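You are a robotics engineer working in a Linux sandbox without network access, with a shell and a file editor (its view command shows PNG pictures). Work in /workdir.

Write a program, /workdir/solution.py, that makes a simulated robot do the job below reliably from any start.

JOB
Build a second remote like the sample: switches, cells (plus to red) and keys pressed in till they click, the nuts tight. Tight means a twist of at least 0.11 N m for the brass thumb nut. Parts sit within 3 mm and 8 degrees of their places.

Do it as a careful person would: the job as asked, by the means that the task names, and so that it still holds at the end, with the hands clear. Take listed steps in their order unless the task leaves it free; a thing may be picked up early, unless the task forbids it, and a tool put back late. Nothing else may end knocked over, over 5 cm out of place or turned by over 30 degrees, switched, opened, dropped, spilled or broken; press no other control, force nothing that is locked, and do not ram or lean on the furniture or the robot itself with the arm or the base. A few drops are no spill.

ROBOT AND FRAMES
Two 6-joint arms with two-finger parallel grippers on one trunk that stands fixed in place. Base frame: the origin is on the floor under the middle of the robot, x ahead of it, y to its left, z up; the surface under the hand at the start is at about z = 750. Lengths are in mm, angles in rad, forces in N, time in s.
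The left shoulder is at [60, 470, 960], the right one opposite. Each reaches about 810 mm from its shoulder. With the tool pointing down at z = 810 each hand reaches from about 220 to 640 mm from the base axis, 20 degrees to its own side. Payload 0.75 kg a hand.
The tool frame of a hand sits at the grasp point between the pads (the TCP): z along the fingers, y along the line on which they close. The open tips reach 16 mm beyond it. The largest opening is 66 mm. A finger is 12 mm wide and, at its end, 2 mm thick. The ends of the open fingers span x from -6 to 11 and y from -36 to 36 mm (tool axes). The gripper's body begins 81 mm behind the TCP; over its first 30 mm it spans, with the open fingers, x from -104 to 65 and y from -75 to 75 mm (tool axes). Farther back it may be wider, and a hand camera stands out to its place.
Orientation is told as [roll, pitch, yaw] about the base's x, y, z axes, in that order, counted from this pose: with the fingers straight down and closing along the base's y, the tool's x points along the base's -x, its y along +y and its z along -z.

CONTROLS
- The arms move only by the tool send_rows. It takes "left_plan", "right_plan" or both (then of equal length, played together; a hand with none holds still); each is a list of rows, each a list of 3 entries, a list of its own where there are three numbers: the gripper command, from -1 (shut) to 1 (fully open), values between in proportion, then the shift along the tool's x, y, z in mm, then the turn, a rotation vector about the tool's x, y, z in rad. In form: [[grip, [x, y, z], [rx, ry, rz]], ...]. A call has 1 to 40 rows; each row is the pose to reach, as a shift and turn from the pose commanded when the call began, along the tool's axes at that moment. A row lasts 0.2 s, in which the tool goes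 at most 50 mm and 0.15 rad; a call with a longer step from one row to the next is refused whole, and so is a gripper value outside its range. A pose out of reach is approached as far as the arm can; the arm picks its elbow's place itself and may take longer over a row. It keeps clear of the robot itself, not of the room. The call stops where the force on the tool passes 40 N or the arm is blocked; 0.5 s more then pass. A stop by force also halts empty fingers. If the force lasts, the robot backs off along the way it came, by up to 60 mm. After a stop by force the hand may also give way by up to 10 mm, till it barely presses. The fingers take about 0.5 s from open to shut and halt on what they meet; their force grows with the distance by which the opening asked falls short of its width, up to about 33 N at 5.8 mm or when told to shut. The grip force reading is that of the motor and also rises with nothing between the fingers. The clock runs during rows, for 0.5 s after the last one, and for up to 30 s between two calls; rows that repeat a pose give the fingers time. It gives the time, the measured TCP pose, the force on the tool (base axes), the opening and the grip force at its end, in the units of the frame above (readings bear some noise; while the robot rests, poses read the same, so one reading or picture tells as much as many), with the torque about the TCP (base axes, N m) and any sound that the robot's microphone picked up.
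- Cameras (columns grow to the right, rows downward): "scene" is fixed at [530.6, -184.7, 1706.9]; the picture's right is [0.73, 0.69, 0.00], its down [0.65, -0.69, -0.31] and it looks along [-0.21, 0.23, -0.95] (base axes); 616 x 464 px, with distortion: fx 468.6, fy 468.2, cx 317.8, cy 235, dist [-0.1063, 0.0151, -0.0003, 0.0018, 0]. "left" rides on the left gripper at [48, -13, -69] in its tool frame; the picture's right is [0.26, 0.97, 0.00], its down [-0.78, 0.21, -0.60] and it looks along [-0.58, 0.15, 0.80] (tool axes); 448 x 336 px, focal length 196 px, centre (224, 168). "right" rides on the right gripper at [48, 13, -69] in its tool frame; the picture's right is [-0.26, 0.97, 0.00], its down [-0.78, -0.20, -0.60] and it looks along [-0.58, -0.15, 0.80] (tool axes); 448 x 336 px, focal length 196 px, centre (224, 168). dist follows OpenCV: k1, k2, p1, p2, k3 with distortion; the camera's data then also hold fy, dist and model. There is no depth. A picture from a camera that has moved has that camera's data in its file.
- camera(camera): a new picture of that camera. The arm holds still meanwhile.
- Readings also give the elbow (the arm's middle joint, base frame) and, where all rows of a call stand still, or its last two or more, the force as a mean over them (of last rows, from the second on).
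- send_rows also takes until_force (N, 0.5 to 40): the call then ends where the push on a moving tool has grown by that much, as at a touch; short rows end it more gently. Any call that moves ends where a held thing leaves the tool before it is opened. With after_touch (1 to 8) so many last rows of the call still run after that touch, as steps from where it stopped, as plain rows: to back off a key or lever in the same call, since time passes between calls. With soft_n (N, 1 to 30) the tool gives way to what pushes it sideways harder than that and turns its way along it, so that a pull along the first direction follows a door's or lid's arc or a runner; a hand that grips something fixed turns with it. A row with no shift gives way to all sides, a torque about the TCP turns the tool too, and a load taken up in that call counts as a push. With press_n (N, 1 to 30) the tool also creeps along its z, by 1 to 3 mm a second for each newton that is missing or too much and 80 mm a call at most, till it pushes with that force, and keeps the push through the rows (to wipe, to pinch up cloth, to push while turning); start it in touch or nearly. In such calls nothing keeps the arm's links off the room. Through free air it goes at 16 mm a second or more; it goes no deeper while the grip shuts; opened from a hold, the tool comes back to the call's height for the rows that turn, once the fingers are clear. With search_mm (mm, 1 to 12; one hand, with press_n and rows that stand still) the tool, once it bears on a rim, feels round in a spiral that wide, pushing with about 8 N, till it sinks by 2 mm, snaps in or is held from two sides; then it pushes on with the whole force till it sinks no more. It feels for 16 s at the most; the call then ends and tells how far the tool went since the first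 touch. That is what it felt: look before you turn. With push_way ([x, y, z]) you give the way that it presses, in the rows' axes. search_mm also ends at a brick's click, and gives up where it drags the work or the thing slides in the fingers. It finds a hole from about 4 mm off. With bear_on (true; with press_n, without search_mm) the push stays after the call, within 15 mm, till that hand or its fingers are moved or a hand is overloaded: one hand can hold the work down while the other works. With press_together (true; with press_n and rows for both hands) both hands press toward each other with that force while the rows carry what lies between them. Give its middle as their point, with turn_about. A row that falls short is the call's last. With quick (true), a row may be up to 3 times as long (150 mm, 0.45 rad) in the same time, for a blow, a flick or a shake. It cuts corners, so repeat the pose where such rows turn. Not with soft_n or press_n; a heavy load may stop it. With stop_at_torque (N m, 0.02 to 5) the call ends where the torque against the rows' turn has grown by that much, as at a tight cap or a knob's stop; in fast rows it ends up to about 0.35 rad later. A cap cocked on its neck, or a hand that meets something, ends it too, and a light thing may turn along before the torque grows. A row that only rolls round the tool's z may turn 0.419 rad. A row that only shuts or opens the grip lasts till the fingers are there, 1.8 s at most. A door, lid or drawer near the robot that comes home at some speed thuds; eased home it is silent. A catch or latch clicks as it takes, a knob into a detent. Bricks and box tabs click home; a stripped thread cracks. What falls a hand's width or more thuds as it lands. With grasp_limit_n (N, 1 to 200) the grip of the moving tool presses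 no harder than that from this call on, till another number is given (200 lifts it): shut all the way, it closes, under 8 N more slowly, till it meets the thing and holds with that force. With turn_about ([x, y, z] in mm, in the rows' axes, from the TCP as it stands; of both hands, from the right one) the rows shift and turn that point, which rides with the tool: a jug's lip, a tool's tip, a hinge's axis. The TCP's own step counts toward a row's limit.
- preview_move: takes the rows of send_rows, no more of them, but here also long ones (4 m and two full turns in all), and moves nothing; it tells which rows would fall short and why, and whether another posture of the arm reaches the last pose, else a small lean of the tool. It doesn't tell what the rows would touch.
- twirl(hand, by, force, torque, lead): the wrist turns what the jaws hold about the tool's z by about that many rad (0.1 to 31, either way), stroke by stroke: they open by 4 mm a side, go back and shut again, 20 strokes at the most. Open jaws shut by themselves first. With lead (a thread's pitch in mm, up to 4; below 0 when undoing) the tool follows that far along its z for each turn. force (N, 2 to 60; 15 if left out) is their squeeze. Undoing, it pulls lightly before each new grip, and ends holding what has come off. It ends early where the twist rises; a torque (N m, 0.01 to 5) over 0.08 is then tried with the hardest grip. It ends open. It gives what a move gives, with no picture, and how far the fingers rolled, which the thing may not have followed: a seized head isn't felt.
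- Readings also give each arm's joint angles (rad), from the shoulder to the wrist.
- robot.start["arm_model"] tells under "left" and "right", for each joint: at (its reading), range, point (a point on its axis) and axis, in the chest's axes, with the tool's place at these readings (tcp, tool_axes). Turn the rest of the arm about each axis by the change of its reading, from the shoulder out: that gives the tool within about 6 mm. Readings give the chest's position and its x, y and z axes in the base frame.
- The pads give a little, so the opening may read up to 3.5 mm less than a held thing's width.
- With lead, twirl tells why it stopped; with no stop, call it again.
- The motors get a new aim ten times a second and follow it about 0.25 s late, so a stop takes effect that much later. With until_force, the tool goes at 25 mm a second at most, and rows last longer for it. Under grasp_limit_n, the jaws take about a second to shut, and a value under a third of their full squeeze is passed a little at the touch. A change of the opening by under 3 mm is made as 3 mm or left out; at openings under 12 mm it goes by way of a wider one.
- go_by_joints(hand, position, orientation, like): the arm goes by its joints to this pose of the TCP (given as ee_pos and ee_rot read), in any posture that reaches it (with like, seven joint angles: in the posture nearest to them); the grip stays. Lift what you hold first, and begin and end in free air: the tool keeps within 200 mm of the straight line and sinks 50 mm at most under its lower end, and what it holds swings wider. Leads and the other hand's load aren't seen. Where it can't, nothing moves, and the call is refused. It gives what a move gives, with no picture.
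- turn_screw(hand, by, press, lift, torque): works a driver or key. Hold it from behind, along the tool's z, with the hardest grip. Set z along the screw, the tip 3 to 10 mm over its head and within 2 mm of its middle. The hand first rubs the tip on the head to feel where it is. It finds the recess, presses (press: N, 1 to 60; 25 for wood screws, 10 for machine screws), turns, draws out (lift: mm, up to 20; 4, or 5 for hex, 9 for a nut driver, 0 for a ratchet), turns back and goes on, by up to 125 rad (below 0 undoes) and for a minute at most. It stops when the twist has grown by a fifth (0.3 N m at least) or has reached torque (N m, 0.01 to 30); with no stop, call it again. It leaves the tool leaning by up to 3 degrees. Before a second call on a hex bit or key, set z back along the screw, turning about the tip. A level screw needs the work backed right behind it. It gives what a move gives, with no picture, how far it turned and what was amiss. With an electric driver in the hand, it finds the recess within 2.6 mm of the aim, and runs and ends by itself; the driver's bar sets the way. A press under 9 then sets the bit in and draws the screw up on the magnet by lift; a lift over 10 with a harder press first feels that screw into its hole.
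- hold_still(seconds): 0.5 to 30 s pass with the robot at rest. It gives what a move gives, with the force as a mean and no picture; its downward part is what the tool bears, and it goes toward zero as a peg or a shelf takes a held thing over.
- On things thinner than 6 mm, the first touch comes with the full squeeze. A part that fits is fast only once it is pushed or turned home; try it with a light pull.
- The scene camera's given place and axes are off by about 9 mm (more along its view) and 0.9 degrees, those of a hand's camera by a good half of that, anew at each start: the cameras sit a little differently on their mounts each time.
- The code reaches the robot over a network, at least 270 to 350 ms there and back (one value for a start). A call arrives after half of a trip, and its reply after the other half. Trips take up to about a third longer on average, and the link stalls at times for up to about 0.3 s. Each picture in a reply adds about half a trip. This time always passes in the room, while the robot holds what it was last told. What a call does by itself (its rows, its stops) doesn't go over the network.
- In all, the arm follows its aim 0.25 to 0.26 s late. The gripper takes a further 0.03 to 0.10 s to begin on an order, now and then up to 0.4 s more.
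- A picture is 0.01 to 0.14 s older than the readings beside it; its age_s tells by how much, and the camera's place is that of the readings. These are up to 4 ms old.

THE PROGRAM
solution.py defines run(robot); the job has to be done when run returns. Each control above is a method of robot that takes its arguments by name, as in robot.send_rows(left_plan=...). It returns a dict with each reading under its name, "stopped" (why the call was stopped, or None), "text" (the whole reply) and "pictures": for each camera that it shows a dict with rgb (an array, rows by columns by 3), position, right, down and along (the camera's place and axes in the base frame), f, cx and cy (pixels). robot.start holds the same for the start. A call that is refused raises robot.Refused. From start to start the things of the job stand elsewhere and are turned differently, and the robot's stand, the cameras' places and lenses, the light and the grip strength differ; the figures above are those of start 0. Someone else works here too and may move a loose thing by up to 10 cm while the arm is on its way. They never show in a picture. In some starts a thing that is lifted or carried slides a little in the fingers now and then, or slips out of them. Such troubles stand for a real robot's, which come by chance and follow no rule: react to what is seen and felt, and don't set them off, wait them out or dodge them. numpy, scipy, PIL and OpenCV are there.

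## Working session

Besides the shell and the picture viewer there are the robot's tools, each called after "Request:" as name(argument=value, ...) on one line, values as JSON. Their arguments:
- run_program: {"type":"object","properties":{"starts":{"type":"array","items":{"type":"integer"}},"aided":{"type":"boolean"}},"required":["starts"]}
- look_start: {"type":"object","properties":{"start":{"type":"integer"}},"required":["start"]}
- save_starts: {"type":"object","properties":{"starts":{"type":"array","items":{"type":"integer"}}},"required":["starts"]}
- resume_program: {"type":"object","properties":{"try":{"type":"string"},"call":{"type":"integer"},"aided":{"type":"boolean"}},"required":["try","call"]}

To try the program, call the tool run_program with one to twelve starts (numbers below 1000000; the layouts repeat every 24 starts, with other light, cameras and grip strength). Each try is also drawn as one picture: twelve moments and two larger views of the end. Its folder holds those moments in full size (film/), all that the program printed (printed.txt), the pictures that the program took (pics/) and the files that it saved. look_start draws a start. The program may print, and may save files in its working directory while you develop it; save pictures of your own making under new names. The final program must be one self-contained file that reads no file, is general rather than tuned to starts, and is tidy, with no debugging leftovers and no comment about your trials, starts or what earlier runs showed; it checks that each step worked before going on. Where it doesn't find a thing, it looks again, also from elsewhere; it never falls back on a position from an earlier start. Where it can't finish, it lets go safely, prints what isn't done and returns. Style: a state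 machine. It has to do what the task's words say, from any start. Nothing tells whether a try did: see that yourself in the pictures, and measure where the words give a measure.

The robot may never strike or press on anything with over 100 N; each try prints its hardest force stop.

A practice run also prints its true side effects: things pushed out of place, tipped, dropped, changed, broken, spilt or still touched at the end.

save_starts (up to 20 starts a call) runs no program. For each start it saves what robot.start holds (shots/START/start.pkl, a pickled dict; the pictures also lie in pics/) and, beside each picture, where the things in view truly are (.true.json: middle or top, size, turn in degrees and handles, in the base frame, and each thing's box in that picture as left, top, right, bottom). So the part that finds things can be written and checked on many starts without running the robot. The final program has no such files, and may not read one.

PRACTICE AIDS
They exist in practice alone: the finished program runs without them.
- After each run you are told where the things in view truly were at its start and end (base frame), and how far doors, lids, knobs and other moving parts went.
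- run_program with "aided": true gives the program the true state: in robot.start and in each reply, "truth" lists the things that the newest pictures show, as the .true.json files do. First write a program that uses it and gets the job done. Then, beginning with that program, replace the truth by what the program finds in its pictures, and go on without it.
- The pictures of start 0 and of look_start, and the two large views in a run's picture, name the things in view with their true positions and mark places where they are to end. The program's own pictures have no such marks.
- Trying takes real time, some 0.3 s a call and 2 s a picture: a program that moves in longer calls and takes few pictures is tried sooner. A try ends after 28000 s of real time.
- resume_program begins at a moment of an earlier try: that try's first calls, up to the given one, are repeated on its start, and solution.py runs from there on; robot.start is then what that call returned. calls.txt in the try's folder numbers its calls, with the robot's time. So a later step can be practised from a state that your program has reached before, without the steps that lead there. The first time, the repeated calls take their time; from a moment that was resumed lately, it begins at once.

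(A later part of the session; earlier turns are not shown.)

```bash
cd /workdir; cat src/30_view.py src/40_board.py
```

```text
# ---------------------------------------------------------------------------- pictures

# A finger is made of two convex pieces; y counts outward from half the opening.
FINGER = [np.array([(10.8, 0, 16), (-1.2, 0, 16), (8.8, 2.2, 16), (-1.2, 2.2, 16), (20.3, 5.5, -38.7),
                    (20.3, 24.6, -38.7), (-25, 7, -54), (-25, 26, -54)]),
          np.array([(x, y, z) for x, z in [(20.3, -38.7), (25.3, -44), (27.7, -48.5), (27.2, -52), (25, -55.3),
                                           (19.5, -64), (-25, -54), (-25, -81)] for y in (1.6 - .1 * z, 28)])]
# The straight stretches of its outline: from, to, and a point inside the finger.
FINGER_EDGES = np.array([[(8.9, 3.0, 14), (14.8, 14.5, -14), (5, 3, 0)],
                         [(8.4, 0, 16.1), (1.2, 0, 16), (5, 3, 0)],
                         [(-2.2, .3, 13), (-18, 4.8, -32), (5, 3, 0)]])


def on_finger(points, side, opening):
    return (points + Y * opening / 2) * [1, side, 1]


def blurred(image, width):
    return cv2.GaussianBlur(image, (0, 0), width)


def specks(image):
    return blurred(image, .9) - blurred(image, 3.)


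def picture_pose(picture):
    axes = np.c_[picture["right"], picture["down"], picture["along"]]
    return frame(picture["position"], Rotation.from_matrix(axes).as_matrix())


class View:
    """A picture, with the pose of its camera."""

    def __init__(self, picture, pose):
        self.rgb = picture["rgb"].astype(np.float32)
        self.focal = np.array([picture["f"], picture.get("fy", picture["f"])])
        self.centre = np.array([picture["cx"], picture["cy"]])
        self.lens = picture.get("dist")
        self.pose = pose
        self.free = np.ones(self.rgb.shape[:2], np.uint8)
        self.white = np.full(3, np.percentile(self.rgb, 85), np.float32)
        self.layers = {}

    @property
    def position(self):
        return self.pose[:3, 3]

    def project(self, points):
        local = (points - self.position) @ self.pose[:3, :3]
        flat = local[..., :2] / np.maximum(local[..., 2:], 1.)
        if self.lens is not None:
            square = np.minimum((flat ** 2).sum(-1, keepdims=True), 1.5)
            flat = flat * (1 + self.lens[0] * square + self.lens[1] * square ** 2)
        return flat * self.focal + self.centre

    def ground(self, pixels, height):
        """Where the rays through these pixels meet a level plane."""
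        rays = np.c_[(pixels - self.centre) / self.focal, np.ones(len(pixels))] @ self.pose[:3, :3].T
        return self.position + rays * (height - self.position[2]) / np.minimum(rays[:, 2:], -1e-3)

    def slopes(self, points, normals, pivot):
        """By how many px the points move along their normals for a step about the pivot."""
        local = (points - self.position) @ self.pose[:3, :3]
        across = np.c_[normals, -(normals * local[:, :2]).sum(1) / local[:, 2]] / local[:, 2:]
        shift = self.focal[0] * across @ self.pose[:3, :3].T
        return np.c_[shift, np.cross(points - pivot, shift)]

    def sample(self, image, pixels, border=cv2.BORDER_REPLICATE):
        if not pixels.size:
            return np.zeros(pixels.shape[:-1] + image.shape[2:], image.dtype)
        flat = np.clip(pixels.reshape(-1, 2) - .5, -9, 9999).astype(np.float32)
        rows = np.resize(flat, (len(flat) // 1024 + 1, min(1024, len(flat)), 2))
        values = cv2.remap(image, rows, None, cv2.INTER_LINEAR, borderMode=border)
        return values.reshape((-1,) + image.shape[2:])[:len(flat)].reshape(pixels.shape[:-1] + image.shape[2:])

    def shows(self, pixels):
        return self.sample(self.free, pixels, cv2.BORDER_CONSTANT) > 0

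    def cover(self, corners, margin=3):
        """Marks the pixels behind a convex piece as hidden."""
        hull = np.int32(cv2.convexHull(np.float32(np.clip(self.project(corners), -4000, 4000))))
        cv2.fillConvexPoly(self.free, hull, 0)
        cv2.polylines(self.free, [hull], True, 0, 2 * margin)

    def layer(self, name):
        """A picture in which things of one kind stand out; a clear edge is a step of about 1."""
        if name not in self.layers:
            red, green, blue = np.moveaxis(self.rgb / self.white, -1, 0)
            grey = (red + green + blue) / 3
            self.layers[name] = {
                "light": lambda: 1.5 * np.minimum(blue, 1.1),
                "shade": lambda: np.log(grey + .05),
                "dark": lambda: -1.8 * np.sqrt(grey + .01),
                "pale green": lambda: 4 * (green - blue) / (grey + .2),
                "not green": lambda: 4 * (blue - green) / (grey + .2),
                "green": lambda: 2.5 * (green - red) / (grey + .3),
                "red": lambda: 1.5 * (red - green) / (grey + .3),
                "blue": lambda: 3 * (blue - green) / (grey + .3),
                "yellow": lambda: 1.5 * (red - blue) / (grey + .3),
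                "orange": lambda: np.clip(7 * (red - green) / (red + green + .1), 0, 1),
                "rivet": lambda: 4 * specks(self.layer("shade")) * np.clip(5 * (.7 - blurred(grey, 3)), 0, 1),
                "button": lambda: 6 * specks(self.layer("red")),
                "bore": lambda: (5 * (blurred(self.layer("shade"), 4) - blurred(self.layer("shade"), 2))
                                 * np.clip(6 * blurred(self.layer("yellow"), 4) - 2.5, 0, 1)),
            }[name]()
        return self.layers[name]

    def gradient(self, name, blur):
        """The layer's slopes as step heights, with none along the board's rim and the fingers."""
        if (name, blur) not in self.layers:
            image = blurred(self.layer(name), blur) * np.float32(2.5 * np.hypot(blur, .9))
            keep = cv2.erode(self.free, np.ones((3, 3)))
            if name == "dark":
                keep = keep & ~self.rim(int(2 * blur + 3))
            self.layers[name, blur] = np.dstack(np.gradient(image)[::-1]) * keep[..., None]
        return self.layers[name, blur]

    def rim(self, width):
        """The pixels on the board's rim."""
        drawn = np.zeros_like(self.free)
        for side in np.split(RIM_POINTS, np.flatnonzero(np.diff(RIM_NORMALS, axis=0).any(1)) + 1):
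            ahead = side[(side - self.position) @ self.pose[:3, 2] > 30]
            cv2.polylines(drawn, [np.int32(8 * self.project(ahead) - 4)], False, 1, width, shift=3)
        return drawn

    def profiles(self, layer, pixels, normals, reach, length=1.5):
        """The layer across edges, in half-pixel steps to 4 px beyond the reach."""
        across = np.arange(-2 * reach - 8, 2 * reach + 9) / 2
        along = np.multiply.outer(np.ones(len(pixels)) * length, [-1, -.5, 0, .5, 1])
        tangents = normals[:, ::-1] * [1, -1]
        places = (pixels[:, None, None] + across[:, None] * normals[:, None, None]
                  + along[:, :, None, None] * tangents[:, None, None])
        values = self.sample(self.layer(layer), places).mean(1)
        values = cv2.GaussianBlur(values, (5, 1), .8) if len(values) else values
        return lambda shift: values[:, 8 + shift:values.shape[1] - 8 + shift]

    def peaks(self, response, pixels, normals, reach):
        """The offset (px) and the height of the best peak of each response within its reach."""
        middle = response.shape[1] // 2
        across = (np.arange(response.shape[1]) - middle) / 2
        score = response * np.exp(-.5 * (across / np.reshape(reach, (-1, 1))) ** 2)
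        crest = (response[:, 1:-1] >= response[:, :-2]) & (response[:, 1:-1] > response[:, 2:])
        crest &= np.abs(across[1:-1]) <= np.reshape(reach, (-1, 1))
        best, rows = np.argmax(score[:, 1:-1] * crest, 1), np.arange(len(response))
        before, top, after = (response[rows, best + k] for k in range(3))
        offsets = across[best + 1] + np.clip((after - before) / (4 * (2 * top - before - after) + 1e-9), -.25, .25)
        return offsets, top * crest[rows, best] * self.shows(pixels + offsets[:, None] * normals)

    def normals(self, points, tangents, outward):
        """The pixels of points on edges, the edges' normals there and their px per mm outward."""
        pixels = self.project(points)
        normals = unit(self.project(points + tangents) - pixels)[:, ::-1] * [1, -1]
        scale = ((self.project(points + outward) - pixels) * normals).sum(1)
        return pixels, normals * np.sign(scale)[:, None], np.abs(scale)

    def outline(self, corners, spacing=3.):
        """Points along the outline of a convex piece, and the outward normals in the picture."""
        pixels = self.project(corners)
        order = cv2.convexHull(np.float32(pixels), returnPoints=False)[:, 0]
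        sides = pixels[np.roll(order, -1)] - pixels[order]
        lengths = np.minimum(np.linalg.norm(sides, axis=1), 900)
        ends = np.cumsum(lengths)
        marks = np.arange(spacing / 2, ends[-1], spacing)
        side = np.searchsorted(ends, marks)
        share = 1 - (ends[side] - marks) / lengths[side]
        points = corners[order][side] + share[:, None] * (corners[np.roll(order, -1)] - corners[order])[side]
        return points, unit(sides)[side][:, ::-1] * [1, -1]


def fit_mount(mount, shots):
    """The camera's pose on the hand, from the fingers' outlines in pictures with their openings."""
    shares = np.linspace(0, 1, 14)[:, None, None]
    best_count, best_mount = 0, mount
    for first in [(0, 0, 0), (6, 0, 0), (-6, 0, 0), (0, 6, 0), (0, -6, 0), (0, 0, 6), (0, 0, -6)]:
        pose = shifted(mount, first)
        for reach in (24, 12, 6, 3, 2):
            found = []
            for (view, opening), side in itertools.product(shots, (-1, 1)):
                start, end, core = np.moveaxis(on_finger(FINGER_EDGES, side, opening), 1, 0)
                points = (start + shares * (end - start)).reshape(-1, 3)
                tangents, inward = np.tile(unit(end - start), (14, 1)), np.tile(core, (14, 1)) - points
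                view.pose = pose
                pixels, normals, _ = view.normals(points, tangents, -unit(inward))
                at = view.profiles("light", pixels, normals, reach)
                response = (at(2) - at(-2)) * (at(-6) < .6) * (np.abs(at(7) - at(5)) < .12)
                offsets, heights = view.peaks(response, pixels, normals, reach)
                found.append(np.c_[-view.slopes(points, normals, pose[:3, 3]), offsets, heights][heights > .2])
            found = np.vstack(found)
            weights = np.minimum(found[:, 7], .6) / len(shots)
            step, _ = robust_solve(found[:, :6], found[:, 6], weights, spread(5, .01), step_between(pose, mount),
                                   np.geomspace(reach, max(.4, reach / 5), 6))
            pose = stepped(pose, step)
        count = (np.abs(found[:, 6] - found[:, :6] @ step) < .5).sum()
        if count > best_count:
            best_count, best_mount = count, pose
    if best_count < 30 * len(shots):
        raise Setback("the fingers' outlines are not clear")
    return best_mount


# ---------------------------------------------------------------------------- the board and the case

BOARD = np.array([105.5, 420.])                 # half the board's width and length
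SHEET = np.array([104.2, 418.7])                # the same for the light sheet on it
TABLE = -9.                                     # the table's top
GRID_X = -83.8 + 19.72 * np.arange(10)
GRID_Y = np.array([-397.9, -378.3, -358.8, -338.7, -319.1, -298.5, -278.7, -259.1, -238.9, -219.4, -199.6,
                   -179.0, -159.4, -139.3, -119.8, -100.1, -79.4, -59.7, -40.0, -20.1, -.4, 20.3, 40.0, 59.5,
                   79.6, 99.3, 119.8, 139.8, 159.4, 179.4, 198.9, 218.6, 239.5, 259.2, 278.9, 298.6, 318.3,
                   339.3, 358.9, 378.3, 398.2])


def with_normals(*groups):
    return (np.vstack([points for points, _ in groups]),
            np.vstack([np.tile(normal, (len(points), 1)) for points, normal in groups]))


GRID_POINTS, GRID_NORMALS = with_normals((box(GRID_X, np.arange(-395, 400, 10), [0]), X),
                                         (box(np.arange(-90, 100, 10), GRID_Y, [0]), Y))
RIM_POINTS, RIM_NORMALS = with_normals(
    *[(box([side * SHEET[0]], np.linspace(-416, 416, 140), [0]), side * X) for side in (-1, 1)],
    *[(box(np.linspace(-102, 102, 52), [side * SHEET[1]], [0]), side * Y) for side in (-1, 1)])

# The case, in its own frame: the cell holders lie on its -x side, with their red ends toward -y.
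CASE_BASE = box((-55, 55), (-91.9, 91.9), (3.4, 8))
CASE_LABELS = [(box((-45, -33), (y - 2, y + 2), [23.3]), colour)
               for y, colour in [(62.6, "blue"), (5.25, "red"), (-5.25, "blue"), (-62.6, "red")]]
CASE_WALLS = [box((x - 1.85, x + 1.85), (y - 23, y + 23), (12.8, 15.4)) for x in (-48, -30) for y in (-34, 34)]
HOLDER_X, HOLDER_Y = -39., (34., -34.)
PLATE_X, POST_Y = 16., (77., -77.)
SOCKET_X, SOCKET_Y = (32.75, -.75), (51., 17., -17., -51.)
CASE_FLOOR, SOCKET_RIM, POST_TOP, STUD_TOP = 9.5, 15.4, 28.5, 44.5


class Case:
    """Where a case stands, and the covariance of its x, y and turn."""

    def __init__(self, pose):
        self.pose, self.first_pose, self.doubt = pose, pose, np.zeros((3, 3))
        self.lost = False                       # whether a picture has shown that it stands there no more
        self.unsettle(1)

    def unsettle(self, shift):
        """Allows for its having been pushed about that far."""
        self.doubt = self.doubt + np.diag([shift, shift, shift / 100]) ** 2

    def swing(self, pivot, turn):
        """Allows for its having been turned about a place, by about that angle."""
        step = turn * np.r_[np.cross(Z, self.pose[:3, 3] - pivot)[:2], 1]
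        self.pose, self.doubt = level_stepped(self.pose, step), self.doubt + np.outer(step, step)


def hues(colours):
    """For white-balanced colours: red less green and green less blue, as shares of the brightest."""
    return -np.diff(colours, axis=-1) / (colours.max(-1, keepdims=True) + .02)


def is_colour(colours, name):
    known = {"grey": (0, 0), "wood": (.08, .17), "pale green": (-.14, .2), "orange": (.3, .17), "brass": (.27, .52),
             "blue": (-.16, -.47), "red": (.6, .03), "green": (-.48, .38)}
    nearest = np.linalg.norm(hues(colours)[..., None, :] - np.array(list(known.values())), axis=-1).argmin(-1)
    dark = (colours.max(-1) < .55) & (nearest <= 2) | (colours.max(-1) < .25)
    return dark if name == "black" else (nearest == list(known).index(name)) & ~dark


def colour_share(views, points, colour):
    """How much of what the views show at these points has this colour."""
    shown = [view.sample(view.rgb / view.white, pixels)[view.shows(pixels)]
             for view in views for pixels in [view.project(points)]]
    return is_colour(np.vstack(shown), colour).mean() if sum(map(len, shown)) else 0.


def label_share(views, case, farthest=330):
    """How much of a case's labels the views show in their colours; not a number if they cannot tell."""
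    shown = []
    for view, (label, colour) in itertools.product(views, CASE_LABELS):
        points = carry(case, label.mean(0) + box((-4, 4), (-1, 0, 1), [0]))
        way, pixels = view.position - points[0], view.project(points)
        if np.linalg.norm(way) < min(farthest, 1.8 * way[2]):
            matches, colours = view.sample(view.layer(colour), pixels) > .3, view.sample(view.rgb, pixels) / view.white
            hidden = is_colour(colours, "orange") | is_colour(colours, "brass") | is_colour(colours, "black")
            shown += list(matches[view.shows(pixels) & (matches | ~hidden)])
    return np.mean(shown) if len(shown) >= 12 else np.nan


def oblong_pattern(half, cell):
    """Weights that favour a filled oblong with nothing like it round about."""
    inner = np.full(np.int32(half * 2 / cell) - 8, .15, np.float32)
    return np.pad(np.pad(inner, 4, constant_values=1), 4, constant_values=-1.3)


def locate_board(picture):
    """The board's middle and turn in the base frame, from the scene camera."""
    view = View(picture, picture_pose(picture))
    red, green, blue = np.moveaxis(view.rgb + 10, -1, 0)
    pale = np.clip(blue / np.percentile(blue, 97), 0, 1) * np.clip(blue / red, 0, 1) ** 2
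    cell, height, best = 4., 750 - TABLE, (-np.inf, None)
    across, along = np.meshgrid(np.arange(-450, 450, cell), np.arange(-900, 900, cell), indexing="ij")
    pattern = oblong_pattern(BOARD, cell)
    for turn in np.radians(np.arange(-20, 21)):
        board = frame([400, 120, height], spin(turn * Z))
        pixels = view.project(carry(board, np.stack([across, along, 0 * along], -1)))
        level = (view.sample(pale, pixels) - .45) * view.shows(pixels)
        _, score, _, (column, row) = cv2.minMaxLoc(cv2.filter2D(np.clip(level, -.2, .2), -1, pattern))
        if score > best[0]:
            middle = carry(board, [[across[row, column], along[row, column], 0]])[0]
            best = score, np.r_[middle, turn]
    if best[0] < 250:
        raise Setback("the scene camera does not show the board")
    return best[1]


def balance(view):
    """Takes the board's colour in this picture for white."""
    pixels = view.project(GRID_POINTS)
    colours = view.sample(view.rgb, pixels[view.shows(pixels)])
    colours = colours[(colours[:, 2] > .8 * colours[:, :2].max(1)) & (colours[:, 2] > 70)]
    if len(colours) > 20:
        view.white = np.median(colours[colours[:, 2] >= np.percentile(colours[:, 2], 40)], 0)
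        view.layers.clear()
    return len(colours) > 20


def board_marks(view, pivot, doubt):
    """Rows of slopes, offset and weight for the grid lines and the rim that a picture shows."""
    rows = []
    for points, outward, is_grid in ((GRID_POINTS, GRID_NORMALS, True), (RIM_POINTS, RIM_NORMALS, False)):
        seen = view.shows(view.project(points)) & ((points - view.position) @ view.pose[:3, 2] > 30)
        points, outward = points[seen], outward[seen]
        pixels, normals, scale = view.normals(points, np.cross(outward, Z), outward)
        slopes = -view.slopes(points, normals, pivot)
        reach = np.clip(3 * np.sqrt((slopes @ doubt * slopes).sum(1)), 2, 60)
        use = (scale > .45) & (reach < 9 * scale) if is_grid else scale > .25
        if not use.any():
            continue
        points, pixels, normals, slopes, reach = (a[use] for a in (points, pixels, normals, slopes, reach))
        length = 3 * np.linalg.norm(view.project(points + np.cross(outward[use], Z)) - pixels, axis=1)
        at = view.profiles("shade" if is_grid else "light", pixels, normals, int(reach.max() + 1), length)
        if is_grid:
            dip = (at(-5) + at(5)) / 2 - at(0)
            response = dip / .02 * (np.abs(at(-5) - at(5)) < .05) * (at(0) > -.7) * (dip < .15)
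        else:
            tint = view.profiles("yellow", pixels, normals, int(reach.max() + 1), length)(-7)
            response = (at(-2) - at(2)) / .35 * (at(-7) > .75) * (at(7) < .65 * at(-7)) * (np.abs(tint) < .12)
        offsets, heights = view.peaks(response, pixels, normals, reach)
        rows.append(np.c_[slopes, offsets, np.minimum(heights, 1.5) * (.5 if is_grid else .25)][heights > .3])
    return np.vstack(rows + [np.zeros((0, 8))])


def case_marks(view, case, pivot, margin):
    """The same for the case's outline, labels and holder walls, with the slopes for its own step."""
    rows = []
    pieces = [(CASE_BASE, "pale green", 3.)] + [(*label, 1.5) for label in CASE_LABELS]
    for corners, layer, spacing in pieces + [(wall, "not green", 4.) for wall in CASE_WALLS]:
        corners = carry(case, corners)
        if ((corners - view.position) @ view.pose[:3, 2]).min() < 15:
            continue
        points, normals = view.outline(corners, spacing)
        pixels = view.project(points)
        use = view.shows(pixels) & (np.linalg.norm(points - view.position, axis=1) < 320)
        points, pixels, normals = points[use], pixels[use], normals[use]
        reach = np.clip(margin * view.focal[0] / ((points - view.position) @ view.pose[:3, 2]), 2, 36)
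        at = view.profiles(layer, pixels, normals, int(reach.max(initial=0) + 1))
        offsets, heights = view.peaks(at(-2) - at(2), pixels, normals, reach)
        rows.append(np.c_[-view.slopes(points, normals, pivot), view.slopes(points, normals, case[:3, 3])[:, [0, 1, 5]],
                          offsets, .5 * np.minimum(heights, .6)][heights > .2])
    return np.vstack(rows + [np.zeros((0, 11))])


def place_camera(view, mount, tool, doubt, case, first):
    """Fits the tool's pose, and the case's place with it, to a picture.

    Returns the step from the expected tool pose and that of the case (x, y, turn) as one
    vector, its covariance, and how many marks agree on the board and on the case.
    """
    prior = block_diag(doubt, case.doubt if case else np.eye(3))
    total, covariance, agreeing = np.r_[first, 0, 0, 0], prior, (0, 0)
    for _ in range(8):
        pose = stepped(tool, total[:6])
        view.pose = pose @ mount
        rows = np.insert(board_marks(view, pose[:3, 3], covariance[:6, :6]), [6] * 3, 0, 1)
        if case:
            margin = 2 * np.sqrt(np.diag(covariance)[[0, 1, 6, 7]].sum())
            rows = np.vstack([rows, case_marks(view, level_stepped(case.pose, total[6:]), pose[:3, 3], margin)])
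        if len(rows) < 12:
            break
        widest = max(1.5 * np.percentile(np.abs(rows[:, 9]), 85), 1.)
        step, fitted = robust_solve(rows[:, :9], rows[:, 9], rows[:, 10], prior, -total,
                                    np.geomspace(widest, max(.4, widest / 8), 6))
        total = total + step
        fits, on_case = np.abs(rows[:, 9] - rows[:, :9] @ step) < .6, rows[:, 6:9].any(1)
        agreeing = (fits & ~on_case).sum(), (fits & on_case).sum()
        settled = np.abs(rows[:, :9] @ step).max() < .4
        covariance = 4 * fitted + (0 if settled else .12) * covariance
        if settled:
            break
    view.pose = stepped(tool, total[:6]) @ mount
    return total, np.linalg.inv(np.linalg.inv(covariance) + np.linalg.inv(prior)), agreeing


def level_stepped(pose, step):
    return stepped(pose, np.r_[step[:2], 0, 0, 0, step[2]])
```

```bash
cd /workdir; cat src/50_parts.py; cat src/60_hand.py
```

```text
# ---------------------------------------------------------------------------- the parts' shapes

SIGHTS = unit(box(*[np.arange(-7, 8)] * 3) + 1e-6)


class Shape:
    """A part made of prisms, in its own frame: x runs along it and z is up once it is fitted.

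    It keeps points on its edges, each with the edge's direction and the normals of the two faces
    that meet there. Windows are prisms cut out of the first one, marks are (place, normal, layer)
    and rests are the axes that may point up.
    """

    def __init__(self, name, prisms, rests, windows=(), marks=(), spacing=4.):
        self.name, self.marks = name, marks
        self.pieces, edges = [], []
        for index, (profile, axis, low, high) in enumerate([*prisms, *windows]):
            normal, sides = np.eye(3)[axis], np.delete(np.eye(3), axis, 0)
            ring, solid = np.array(profile, float) @ sides, index < len(prisms)
            runs = np.roll(ring, -1, 0) - ring
            faces = unit(np.cross(runs, np.cross(*sides))) * (1 if solid else -1)
            self.pieces += [np.vstack([ring + low * normal, ring + high * normal])] * solid
            for corner, run, face, last_face in zip(ring, runs, faces, np.roll(faces, 1, 0)):
                lines = [(low, run, -normal), (high, run, normal)] + [(low, (high - low) * normal, last_face)] * solid
                for level, span, other in lines:
                    count = max(1, round(np.linalg.norm(span) / spacing))
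                    edges += [np.r_[corner + level * normal + span * (k + .5) / count, unit(np.cross(face, other)),
                                    face, other, index * solid] for k in range(count)]
        edges = np.array(edges, np.float32)
        self.points, self.tangents, self.front, self.back = np.split(edges[:, :12], 4, 1)
        self.piece_of = edges[:, 12]
        self.corners = np.vstack(self.pieces)
        self.radius = np.linalg.norm(self.corners, axis=1).max()
        self.girth = 4 * self.radius / spacing     # about how many points lie on the outline
        self.rests = np.array([Rotation.align_vectors([Z], [up])[0].as_matrix() for up in rests])
        self.bare = np.ones((len(SIGHTS), len(edges)), bool)     # for each line of sight: not backed by another piece
        for index, corners in enumerate(self.pieces if len(prisms) > 1 else []):
            planes = np.unique(ConvexHull(corners).equations.round(6), axis=0)
            heights, slants = self.points @ planes[:, :3].T + planes[:, 3] - .2, (SIGHTS @ planes[:, :3].T)[:, None] + 1e-9
            enter = np.where(slants < 0, -heights / slants, -np.inf).max(-1)
            leave = np.where(slants > 0, -heights / slants, np.inf).min(-1)
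            self.bare &= (enter > leave) | (self.piece_of == index)


def oblong(x, y):
    return [(-x, -y), (x, -y), (x, y), (-x, y)]


def circle(radius):
    return drum(radius, 0, 0, 16)[:16, :2]


SWITCH = Shape("switch", [(oblong(14, 5), 2, -8, 8)], [Z, Y, X, -Z],
               marks=[(np.array([x, 5. * side, 5]), side * Y, "rivet") for x in (-10.5, 10.5) for side in (-1, 1)]
               + [(np.array([0, 0, 9.2]), Z, "button")])
KEY = Shape("key", [([(-25, -3.5), (25, -3.5), (25, 8.4), (21, 8.5), (0, 5), (-21, 8.5), (-25, 8.4)], 1, -8, 8),
                    (oblong(21.3, 5.3), 2, -8.5, -3.5)], [Z, Y, -Z], spacing=5.)
NUT = Shape("nut", [(circle(9.6), 2, -2.3, 7), (circle(6), 2, -7, -2.3)], [Z, Y, -Z], spacing=5.,
            marks=[(7 * up, up, "bore") for up in (Z, -Z)])
CELL = Shape("cell", [(circle(7), 0, -23.8, 23.8)], [Z], spacing=8.)
PLATE = Shape("plate", [(oblong(86, 28), 2, -2.5, 2.5)], [Z], spacing=8.,
              windows=[(np.add(oblong(6, 22), [x, 0]), 2, -2.5, 2.5) for x in SOCKET_Y])
MARK_SLANTS = {"rivet": .15, "button": -.25, "bore": .4}     # the cosine of the widest angle at which they show
STICK_TOP = 8.5                                 # the plate lies on two sticks
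KEY_COLOURS = ("blue", "red", "green", "black")
LAYERS = {"blue": "blue", "red": "red", "green": "green", "black": "dark", "orange": "orange", "brass": "yellow",
          "pale green": "pale green"}          # in which layer a thing of each colour stands out


def terrain(points):
    """The height of the board or the table under these points."""
    return np.where((np.abs(points[..., :2]) < BOARD - 1).all(-1), 0., TABLE)


def dropped(shape, poses, ground=terrain):
    """The poses, lowered or raised till the shape touches the ground."""
    points = carry(poses, np.vstack([shape.corners, shape.points]))
    return shifted(poses, (ground(points) - points[..., 2]).max(-1)[..., None] * Z)


# ---------------------------------------------------------------------------- matching shapes to pictures

def facing(shape, view, poses):
    """Which edge points are on the outline (+-1, by the face in view), and how clearly on a crease."""
    eye = ((view.position - poses[:, :3, 3])[:, None] @ poses[:, :3, :3])[:, 0].astype(np.float32)
    front = eye @ shape.front.T - (shape.points * shape.front).sum(1)
    back = eye @ shape.back.T - (shape.points * shape.back).sum(1)
    crease = np.clip(4 * np.minimum(front, back) / np.linalg.norm(eye, axis=1, keepdims=True) - .5, 0, 1)
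    bare = shape.bare[np.rint(7 * eye / np.abs(eye).max(1, keepdims=True) + 7).astype(int) @ [225, 15, 1]]
    return ((front > 0).astype(np.float32) - (back > 0)) * bare, crease * bare


def marks_seen(shape, view, poses):
    """For each mark: its places at these poses, whether the camera can see it there, its layer."""
    for place, normal, layer in shape.marks:
        points = carry(poses, [place])[:, 0]
        towards = (unit(view.position - points) * (poses[:, :3, :3] @ normal)).sum(1)
        yield points, towards > MARK_SLANTS[layer], layer


def likeness(shape, layer, view, poses, blur=.8):
    """How well a picture shows the shape at each pose: about 0 for not at all, about 1 for well."""
    local = (inverse(view.pose) @ poses).astype(np.float32)
    x, y, depth = np.moveaxis(local[:, :3, :3] @ shape.points.T + local[:, :3, 3:], 1, 0)
    run_x, run_y, run_depth = np.moveaxis(local[:, :3, :3] @ shape.tangents.T, 1, 0)
    x, y = x / np.maximum(depth, 1), y / np.maximum(depth, 1)
    run_x, run_y = run_x - x * run_depth, run_y - y * run_depth
    length = np.hypot(run_x, run_y) + 1e-6
    pixels = np.stack([x, y], -1) * np.float32(view.focal) + np.float32(view.centre)
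    gradient = view.sample(view.gradient(layer, blur), pixels, cv2.BORDER_CONSTANT)
    across = (gradient[..., 0] * run_y - gradient[..., 1] * run_x) / length
    along = np.abs(gradient[..., 0] * run_x + gradient[..., 1] * run_y) / length
    outline, crease = facing(shape, view, poses)
    step = across * outline
    weight = np.minimum(length, 1) * np.abs(outline)
    total = weight.sum(1)
    if layer == "dark":
        step = np.maximum(step, np.abs(across) * np.where(outline == 0, 1, .3))
        weight += .6 * np.minimum(length, 1) * crease
    step = np.maximum(step - .7 * along, 0)
    score = 1.3 * (weight * step / (step + .2)).sum(1) / (.7 * total + .3 * shape.girth)
    for points, seen, mark in marks_seen(shape, view, poses):
        pixels = view.project(points)
        strength = np.clip(view.sample(view.layer(mark), pixels), 0, 1) * view.shows(pixels)
        score += seen * (strength - .15) * (.2 if mark == "rivet" else .3)
    return score


def edge_marks(shape, layer, view, pose, reach):
    """Rows of slopes, offset and weight for what a picture shows of the shape near a pose."""
    outline, crease = (flags[0] for flags in facing(shape, view, pose[None]))
    points, tangents = carry(pose, shape.points), shape.tangents @ pose[:3, :3].T
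    pixels = view.project(points)
    runs = view.project(points + tangents) - pixels
    crease = (crease > .5) & (layer == "dark")
    use = ((outline != 0) | crease) & view.shows(pixels)
    if layer == "dark":
        use &= view.sample(view.rim(5), pixels) == 0
    normals = (unit(runs)[:, ::-1] * [-1, 1] * np.where(outline == 0, 1, outline)[:, None])[use]
    points, pixels, crease = points[use], pixels[use], crease[use, None]
    at = view.profiles(layer, pixels, normals, reach)
    step = at(-2) - at(2)
    if layer == "dark":
        step = np.maximum(step * ~crease, np.abs(step) * np.where(crease, .7, .3))
    offsets, heights = view.peaks(step, pixels, normals, reach)
    rows = [np.c_[view.slopes(points, normals, pose[:3, 3]), offsets, heights / (heights + .3)][heights > .04]]
    for point, seen, mark in marks_seen(shape, view, pose[None]):
        if seen[0]:
            points, normals = np.repeat(point, 2, 0), np.eye(2)
            pixels = view.project(points)
            offsets, heights = view.peaks(view.profiles(mark, pixels, normals, reach)(0), pixels, normals, reach)
            weights = np.minimum(heights, 1) * (4 if mark == "rivet" else 1)
            rows.append(np.c_[view.slopes(points, normals, pose[:3, 3]), offsets, weights][heights > .15])
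    return np.vstack(rows)


def polish(shape, layer, views, pose, doubt, reaches=(3, 2, 2)):
    """Fits a pose to the edges in the pictures, within its doubt."""
    first = pose
    for reach in reaches:
        rows = np.vstack([edge_marks(shape, layer, view, pose, reach) for view in views])
        step, _ = robust_solve(rows[:, :6], rows[:, 6], .5 * rows[:, 7], doubt, step_between(pose, first),
                               np.geomspace(reach, max(.6, reach / 4), 4))
        pose = stepped(pose, step)
    return pose


def level_doubt(shift, turn):
    return spread([shift, shift, .1], [.002, .002, turn])


def laid_flat(shape, pose):
    """The nearest pose in which the shape lies flat on the board, the table or the plate's sticks."""
    up = pose[2, :3]
    if shape in (NUT, CELL):
        axis = Z if shape is NUT else X
        rest = np.sign(up @ axis) * axis if abs(up @ axis) > .7 else unit(up - (up @ axis) * axis)
    else:
        rest = np.round(up / np.abs(up).max() * .5001)
    for _ in range(3):
        pose = frame(pose[:3, 3], spin(np.cross(pose[:3, :3] @ rest, Z)) @ pose[:3, :3])
    foot = carry(pose, shape.corners)[:, 2].min()
    level = STICK_TOP if shape is PLATE and foot > STICK_TOP / 2 else terrain(pose[:3, 3])
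    return shifted(pose, (level - foot) * Z)


def at_rim(shape, place, margin):
    """Whether the shape could lean on the board's rim from near this place."""
    return abs((np.abs(place[:2]) - BOARD).max()) < shape.radius + margin and shape is not PLATE


def settle_pose(shape, layer, views, pose, anywhere=False):
    """Polishes a pose as lying flat and, where it could lean, freely. Gives the better one and its likeness."""
    fits = []
    if anywhere or at_rim(shape, pose[:3, 3], 0):
        pose = polish(shape, layer, views, pose, spread(2, .12))
        sunk = abs(dropped(shape, pose)[2, 3] - pose[2, 3]) > 2.5 and not anywhere
        fits.append((pose, mean_likeness(shape, layer, views, pose[None])[0] - .06 - .1 * sunk))
    pose = polish(shape, layer, views, laid_flat(shape, pose), level_doubt(2, .1))
    return max(fits + [(pose, mean_likeness(shape, layer, views, pose[None])[0])], key=lambda fit: fit[1])


def mean_likeness(shape, layer, views, poses, blur=.8):
    return np.mean([likeness(shape, layer, view, poses, blur) for view in views], 0)


def match(shape, layer, views, place, span=9., ground=terrain):
    """The best pose of a shape that lies within a span of a place, and its likeness."""
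    chance, anywhere = np.random.default_rng(0), ground is not terrain
    turns = spin(np.arange(0, 2 * np.pi, min(.3, 5 / shape.radius))[:, None] * Z)
    spots = np.r_[place[:2], 0] + box(*[np.arange(-span, span + 1, max(3, span / 4))] * 2, [0])
    groups = [dropped(shape, frame(spots[:, None], turns @ rest).reshape(-1, 4, 4), ground) for rest in shape.rests]
    if shape is PLATE:
        groups.append(shifted(groups[0], STICK_TOP * Z))
    if anywhere or at_rim(shape, place, span):
        count = 4000
        spots = np.r_[place[:2], 0] + chance.uniform(-span, span, (count, 3))
        groups.append(dropped(shape, frame(spots, Rotation.random(count, chance).as_matrix()), ground))
    seeds = []
    for poses in groups:
        scores = mean_likeness(shape, layer, views[:4], poses, 1.6)
        for _ in range(3 if poses is not groups[-1] else 12):
            seeds.append(poses[np.argmax(scores)])
            alike = (poses[:, :3, :3] * seeds[-1][:3, :3]).sum((1, 2)) > 2.6
            scores[alike & (np.linalg.norm(poses[:, :3, 3] - seeds[-1][:3, 3], axis=1) < 5)] = -1
    poses = np.array(seeds)
    for size, blur in ((1.6, 1.6), (1.1, 1.6), (.8, .8), (.5, .8)):
        steps = chance.normal(0, size, (len(poses), 50, 6)) * (np.arange(50) > 0)[:, None]
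        tries = frame(poses[:, None, :3, 3] + steps[..., :3],
                      spin(steps[..., 3:] * 1.4 / shape.radius) @ poses[:, None, :3, :3])
        scores = mean_likeness(shape, layer, views, tries.reshape(-1, 4, 4), blur).reshape(len(poses), -1)
        poses = tries[np.arange(len(poses)), scores.argmax(1)]
    fits = [settle_pose(shape, layer, views, pose, anywhere) for pose in poses[np.argsort(-scores.max(1))[:4]]]
    best = max(fits, key=lambda fit: fit[1])[0]
    rolls = [best @ frame(axes=spin(X * np.pi / 2 * k)) for k in (1, 2, 3)] if shape in (SWITCH, KEY, NUT) else []
    fits += [settle_pose(shape, layer, views, pose, anywhere) for pose in rolls]
    return max(fits, key=lambda fit: fit[1])


def views_of(views, place, radius, most=6):
    """The nearest pictures that show all round a place, from spots that differ."""
    ring = place + drum(radius, 0, 0, 8)[:8]
    chosen = []
    for view in sorted(views, key=lambda view: np.linalg.norm(view.position - place)):
        way = view.position - place
        if (np.linalg.norm(way) < 330 and way[2] > .5 * np.linalg.norm(way) and len(chosen) < most
                and view.shows(view.project(ring)).mean() > .7
                and all(np.linalg.norm(view.position - other.position) > 15 for other in chosen)):
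            chosen.append(view)
    return chosen


def fit_held(shape, layer, view, tool, held, doubt):
    """How a part lies in the fingers, given to about doubt mm, allowing for its having slid between them."""
    to_board = np.kron(np.eye(2), tool[:3, :3])
    kept = polish(shape, layer, [view], tool @ held,
                  doubt ** 2 * to_board @ spread([1, .45, .7], [.014, .017, .017]) @ to_board.T)
    steps = np.insert(box(np.arange(-9, 9.1, 1.5), np.arange(-4, 8.1, 2), np.arange(-.45, .46, .09)), [1, 2, 3], 0, 1)
    poses = tool @ frame(held[:3, 3] + steps[:, :3], spin(steps[:, 3:]) @ held[:3, :3])
    scores = likeness(shape, layer, view, poses, 1.6) - np.abs(steps) @ [.01, 0, .015, 0, .2, 0]
    slid = polish(shape, layer, [view], poses[scores.argmax()],
                  to_board @ spread([1.5, .3, 1.5], [.01, .06, .02]) @ to_board.T, (4, 3, 2))
    gain = np.diff(likeness(shape, layer, view, np.array([kept, slid])))[0]
    return inverse(tool) @ (slid if gain > .15 else kept)


def plus_evidence(views, pose):
    """How clearly a cell's plus end lies toward its +x: the grey nub there is smaller than the minus end's disc."""
    evidence = 0.
    for view, end in itertools.product(views, (1, -1)):
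        stub, face, around = (np.float32(view.project(carry(pose, drum(radius, low * end, high * end)[:, ::-1])))
                              for radius, low, high in ((9, 10, 28), (7, 24, 24), (7.5, 21.5, 25)))
        if end * unit(view.position - carry(pose, [24 * end * X])[0]) @ pose[:3, 0] > .35 and view.shows(face).all():
            orange = view.layer("orange") > .45
            rows, columns = np.nonzero(orange & hull_mask(stub, orange.shape))
            if len(rows) > 50:
                grey = hull_mask(np.c_[columns, rows] + .5, orange.shape) & hull_mask(around, orange.shape) & ~orange
                share = grey.sum() / cv2.contourArea(cv2.convexHull(face))
                evidence += end * np.clip((.31 - share) / .1, -1, 1)
    return evidence


def hull_mask(pixels, shape):
    hull = cv2.convexHull(np.int32(8 * pixels - 4))
    return cv2.fillConvexPoly(np.zeros(shape, np.uint8), hull, 1, shift=3) > 0


def levelled(pose, along):
    """A cell's pose with its x axis toward this way and its y axis level."""
    along = pose[:3, 0] * np.sign(pose[:3, 0] @ along)
    across = unit(np.cross(Z, along))
    return frame(pose[:3, 3], np.c_[along, across, np.cross(along, across)])


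# ---------------------------------------------------------------------------- room to move

HAND_BODY = np.vstack([box(np.linspace(-104, 65, 9), np.linspace(-75, 75, 8), [-81]), box((36, 60), (-20, 0, 20), [-62]),
                       box((-25, 0, 28), (-55, -30, 30, 55), [-48])])
FINGER_POINTS = np.array([(-1.2 - .35 * back + share * (12 + .53 * back), side * (.1 * back + outer * (2.2 + .31 * back)),
                           16 - back) for side in (-1, 1) for back in (0, 4, 9, 15, 22, 30, 40, 52)
                          for share in (0, .33, .67, 1) for outer in (0, 1)])
FINGER_SPREAD = np.repeat([-Y / 2, Y / 2], len(FINGER_POINTS) // 2, 0)
CLUTTER = 35.                                   # the height allowed for whatever lies well off the board
# The robot keeps these balls of the hand (middle, radius) off its stand and off the arm's foot.
HAND_BALLS = np.array([(-99, 0, -114, 41), (2, 41, -84, 55), (2, -41, -84, 55), (64, 0, -79, 24), (2, 36, -44, 51),
                       (2, -36, -44, 51), (2, 36, 2, 33), (2, -36, 2, 33), (0, 0, -165, 60)], float)
STAND_EDGE, STAND_TOP, FOOT_RADIUS = 166., 830., 84.


class Relief:
    """The height of the table and of all that stands on it, in cells of 1 mm."""
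    CORNER = np.array([-330, -640])

    def __init__(self, pieces, clearings=()):
        x, y = np.ogrid[self.CORNER[0]:-self.CORNER[0], self.CORNER[1]:-self.CORNER[1]]
        cluttered = np.uint8((x > BOARD[0] + 55) | (np.abs(y) > BOARD[1] + 55) & (x > -BOARD[0] - 55))
        for place in clearings:
            cv2.circle(cluttered, np.int32(place[:2] - self.CORNER)[::-1], 55, 0, -1)
        self.height = np.where(cluttered, np.float32(CLUTTER), np.float32(TABLE))
        self.height[(np.abs(x) < BOARD[0] - 1) & (np.abs(y) < BOARD[1] - 1)] = 0
        for corners in sorted(pieces, key=lambda corners: corners[:, 2].max()):
            hull = cv2.convexHull(np.int32(8 * (corners[:, :2] - self.CORNER))[:, ::-1].copy())
            cv2.fillConvexPoly(self.height, hull, float(corners[:, 2].max()), shift=3)
        self.widened = {}

    def under(self, points):
        return points[..., 2] - self.gaps(points, 0)

    def gaps(self, points, margin):
        """How high the points are over everything within a margin of them."""
        if margin not in self.widened:
            disc = cv2.getStructuringElement(cv2.MORPH_ELLIPSE, (2 * margin + 1, 2 * margin + 1))
            self.widened[margin] = cv2.dilate(self.height, disc)
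        cells = np.clip(np.rint(points[..., :2]).astype(int) - self.CORNER, 0, -2 * self.CORNER - 1)
        return points[..., 2] - self.widened[margin][cells[..., 0], cells[..., 1]]

    def room(self, tools, opening, margin=1):
        """By how much the hand could sink from these poses before it is too near to something."""
        fingers = FINGER_POINTS + np.multiply.outer(opening, FINGER_SPREAD)
        return np.minimum(self.gaps(carry(tools, fingers), margin).min(-1) - 1,
                          self.gaps(carry(tools, HAND_BODY), 11 + margin).min(-1) - 7)


# ---------------------------------------------------------------------------- a hand with its camera

def tool_axes(yaw, lean):
    """Pointing down, with the camera's side raised by the lean and the whole turned by the yaw."""
    return spin(np.multiply.outer(yaw, Z)) @ spin(np.multiply.outer(lean, Y)) @ POINT_DOWN


class Hand(Arm):
    """An arm that knows from its camera's pictures where it is on the board."""
    LEVEL_VIEW = .64                            # the lean at which the camera looks straight down
    PARKED = np.array([0, -.1, 1.55, 0, 1.7, 0])

    def leeway(self, tools):
        """How much nearer the hand may come to the robot's stand and to its own arm's foot."""
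        x, y, z = np.moveaxis(carry(self.calibration.board @ tools, HAND_BALLS[:, :3]), -1, 0)
        stand = np.hypot(np.maximum(x - STAND_EDGE, 0), np.maximum(z - STAND_TOP, 0))
        foot = np.hypot(x - shoulder(self.side)[0], y - shoulder(self.side)[1]) - FOOT_RADIUS
        return (np.minimum(stand, foot) - HAND_BALLS[:, 3]).min(-1)

    def strain(self, tools):
        """A cost for coming near the joints' limits or the robot; infinite if out of reach."""
        joints = self.calibration.rough_joints(tools)
        spare = np.minimum(np.minimum(joints - JOINT_LOW, JOINT_HIGH - joints).min(-1), self.leeway(tools) / 60)
        return np.where(spare > 0, np.maximum(.8 - 4 * spare, 0) + .02 * np.abs(joints[..., 5]), np.inf)

    def reaches(self, tools):
        return np.isfinite(self.strain(tools))

    def upright(self, place, roll):
        """The tool pose that points straight down at a place, with the wrist at this angle."""
        joints = self.calibration.joints(frame(place, tool_axes(-.8 * self.side, 0)))
        return self.calibration.tool(np.r_[joints[:5], self.side * roll])

    def elbow_bend(self, places):
        """The elbow's angle with the tool pointing straight down at these places."""
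        return self.calibration.rough_joints(frame(places, POINT_DOWN))[..., 2] + self.calibration.state[6]

    def travel(self, goal, relief, grip=None, headroom=18.):
        """Goes to a pose by turning the joints evenly, rising over what is in the way."""
        start = self.tool
        tools = np.array([self.calibration.tool(joints)
                          for joints in np.linspace(self.joints, self.calibration.joints(goal), 40)])
        room = relief.room(tools, max(self.grip, grip or 0), 10)
        if len(self.load):
            room = np.minimum(room, relief.gaps(carry(tools, self.load), 10).min(-1))
        level = (tools[:, 2, 3] + headroom - room)[room < headroom].max(initial=-np.inf)
        tools[:, 2, 3] = np.maximum(tools[:, 2, 3], level)
        tools[1:-1, :3, 3] += np.outer(np.maximum(10 - self.leeway(tools[1:-1]), 0), [1.3, 0, .7])
        steps = np.array([step_between(*pair) for pair in zip(tools, tools[1:])])
        progress = np.cumsum(np.maximum(np.linalg.norm(steps[:, :3], axis=1) / 40,
                                        np.linalg.norm(steps[:, 3:], axis=1) / .12))
        path = [self.calibration.joints(tool) for tool in tools[1:][np.diff(np.ceil(progress), append=1e9) > 0]]
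        if level > start[2, 3] + 2:
            rise = self.line(start, tools[0], 25)
            path = rise + rise[-1:] + path
        if level > goal[2, 3] + 2:
            path += path[-1:] + self.line(tools[-1], goal, 20)
        self.follow(path, grip)

    def snap(self):
        reply = self.robot.camera(camera=self.name)
        self.heard += str(reply.get("heard", ""))
        return reply["pictures"][self.name], self.joints, self.grip if not len(self.load) else self.opening

    def blinkered(self, picture, pose, opening):
        """A view in which what the fingers hide is marked."""
        view = View(picture, self.mount)
        for piece, side in itertools.product(FINGER, (-1, 1)):
            view.cover(on_finger(piece, side, opening))
        view.pose = pose
        return view

    def place(self, shot, case=None, firsts=(np.zeros(6),)):
        """Turns a picture into a view with a true pose, and learns from it about the arm and the case."""
        picture, joints, opening = shot
        tool, doubt = self.calibration.expect(joints)
        view = self.blinkered(picture, tool @ self.mount, opening)
        free = view.free.copy()
        if len(self.load):
            view.cover(carry(tool, self.load), 6)
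        balance(view)
        step, covariance, agreeing = max((place_camera(view, self.mount, tool, doubt, case, first) for first in firsts),
                                         key=lambda fit: sum(fit[2]))
        view.board_marks, view.case_marks = agreeing
        if case and label_share([view], level_stepped(case.pose, step[6:]), 200) < .25:
            case.lost = True
            return self.place(shot)
        if sum(agreeing) >= 40:
            self.calibration.learn(step[:6], covariance[:6, :6])
        if view.case_marks >= 25:
            case.pose, case.doubt = level_stepped(case.pose, step[6:]), covariance[6:, 6:]
            case.unsettle(.6)
        view.pose, view.free = self.calibration.tool(joints) @ self.mount, free
        balance(view)
        return view

    def look(self, case=None):
        return self.place(self.snap(), case)

    def camera_at(self, places, axes):
        """The tool poses that put the camera at these places."""
        return frame(places - axes @ self.mount[:3, 3], axes)

    def effort(self, tools):
        """A measure of how far the joints have to turn to these poses; infinite if out of reach."""
        turns = np.abs(self.calibration.rough_joints(tools) - self.joints) * [2, 2, 2, 1, 1, .6]
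        return np.where(self.reaches(tools), turns.max(-1), np.inf)

    def sees(self, tools, points):
        """For each tool pose, which of the points the camera shows clear of the open fingers."""
        view = self.blinkered(self.robot.start["pictures"][self.name], np.eye(4), WIDEST)
        view.free = cv2.erode(view.free, np.ones((25, 25)), borderValue=0)
        return view.shows(view.project(carry(inverse(tools @ self.mount), points)))

    def vantage(self, place, relief, taken=(), distance=125., axis=np.zeros(3)):
        """A pose that shows a place from near by, from another side than the views taken and along an axis."""
        axes = tool_axes(*box(np.arange(-3, 3.1, .25), (-.75, -.5, -.25, 0, .25), [0]).T[:2])
        ways = axes @ self.mount[:3, :3] @ unit(np.array([0, -.42, 1]))
        tools = self.camera_at(place - distance * ways, axes)
        tools = shifted(tools, np.maximum(12 - relief.room(tools, WIDEST, 10), 0)[:, None] * -ways / -ways[:, 2:])
        apart = [np.linalg.norm(ways - unit(place - view.position), axis=1) for view in taken]
        cost = (.4 * self.effort(tools) - 3 * np.min([np.full(len(ways), .7)] + apart, 0)
                + np.linalg.norm((tools @ self.mount)[:, :3, 3] - place, axis=1) / 50
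                + 4 * np.maximum(ways[:, 2] + .75, 0) - 5 * np.minimum(np.abs(ways @ axis), .7))
        if not np.isfinite(cost.min()):
            raise Setback(f"the {self.name} hand cannot get a view of the place")
        return tools[cost.argmin()]

    def calibrate(self, board, relief):
        """Finds the camera's place on the hand and the hand's place over its own end of the board."""
        self.calibration = Calibration(self.side, board, [15, 25, 3, .025])
        shots = []
        for along, opening in ((345, 66), (290, 50), (220, 36), (160, 66), (110, 24)):
            leans = np.tile(self.LEVEL_VIEW - np.arange(4) * .1, 2)
            yaws = np.repeat([0, np.pi], 4) - .21 * self.side
            tools = self.camera_at(np.c_[-50 * np.cos(yaws), np.full(8, along * self.side), np.full(8, 205)],
                                   tool_axes(yaws, leans))
            effort = self.effort(tools) - 20 * leans
            if np.isfinite(effort.min()):
                self.travel(tools[effort.argmin()], relief, opening, 40)
                shots.append(self.snap())
        self.mount = fit_mount(self.mount, [(View(picture, self.mount), opening) for picture, _, opening in shots])
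        firsts = np.pad(box(np.arange(-50, 51, 20), np.arange(-50, 51, 20), [0]), ((0, 0), (0, 3)))
        views = [self.place(shots[0], None, firsts)] + [self.place(shot) for shot in shots[1:]]
        if np.median([view.board_marks for view in views]) < 80:
            raise Setback(f"the {self.name} camera does not show the board's grid")

    def park(self, relief):
        """Draws back to its own side, out of the other arm's way."""
        self.travel(self.calibration.tool(self.PARKED), relief, headroom=40)


def survey_plan(hands, spots, wanted, height, chance):
    """For each hand, tool poses from which every spot is seen that many times."""
    low, high = spots.min(0) - 20, spots.max(0) + 20
    places = np.c_[chance.uniform(low[:2], high[:2], (2500, 2)), np.full(2500, height)]
    axes = tool_axes(chance.uniform(-np.pi, np.pi, 2500), chance.uniform(-.1, .6, 2500))
    options = [(hand, tools[hand.reaches(tools)]) for hand in hands for tools in [hand.camera_at(places, axes)]]
    owners = np.concatenate([[hand.name] * len(tools) for hand, tools in options])
    tools = np.concatenate([tools for _, tools in options])
    cameras = np.concatenate([(tools @ hand.mount)[:, :3, 3] for hand, tools in options])
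    seen = np.concatenate([hand.sees(tools, spots) for hand, tools in options])
    seen &= np.linalg.norm(cameras[:, None] - spots, axis=-1) < 1.28 * height
    need, chosen = np.full(len(spots), float(wanted)), []
    while (gain := seen @ np.maximum(need, 0) ** 2).max() > .012 * len(spots):
        chosen.append(gain.argmax())
        need -= seen[chosen[-1]]
        seen[np.linalg.norm(cameras - cameras[chosen[-1]], axis=1) < 30] = False
    return {hand: tools[chosen][owners[chosen] == hand.name] for hand in hands}
```

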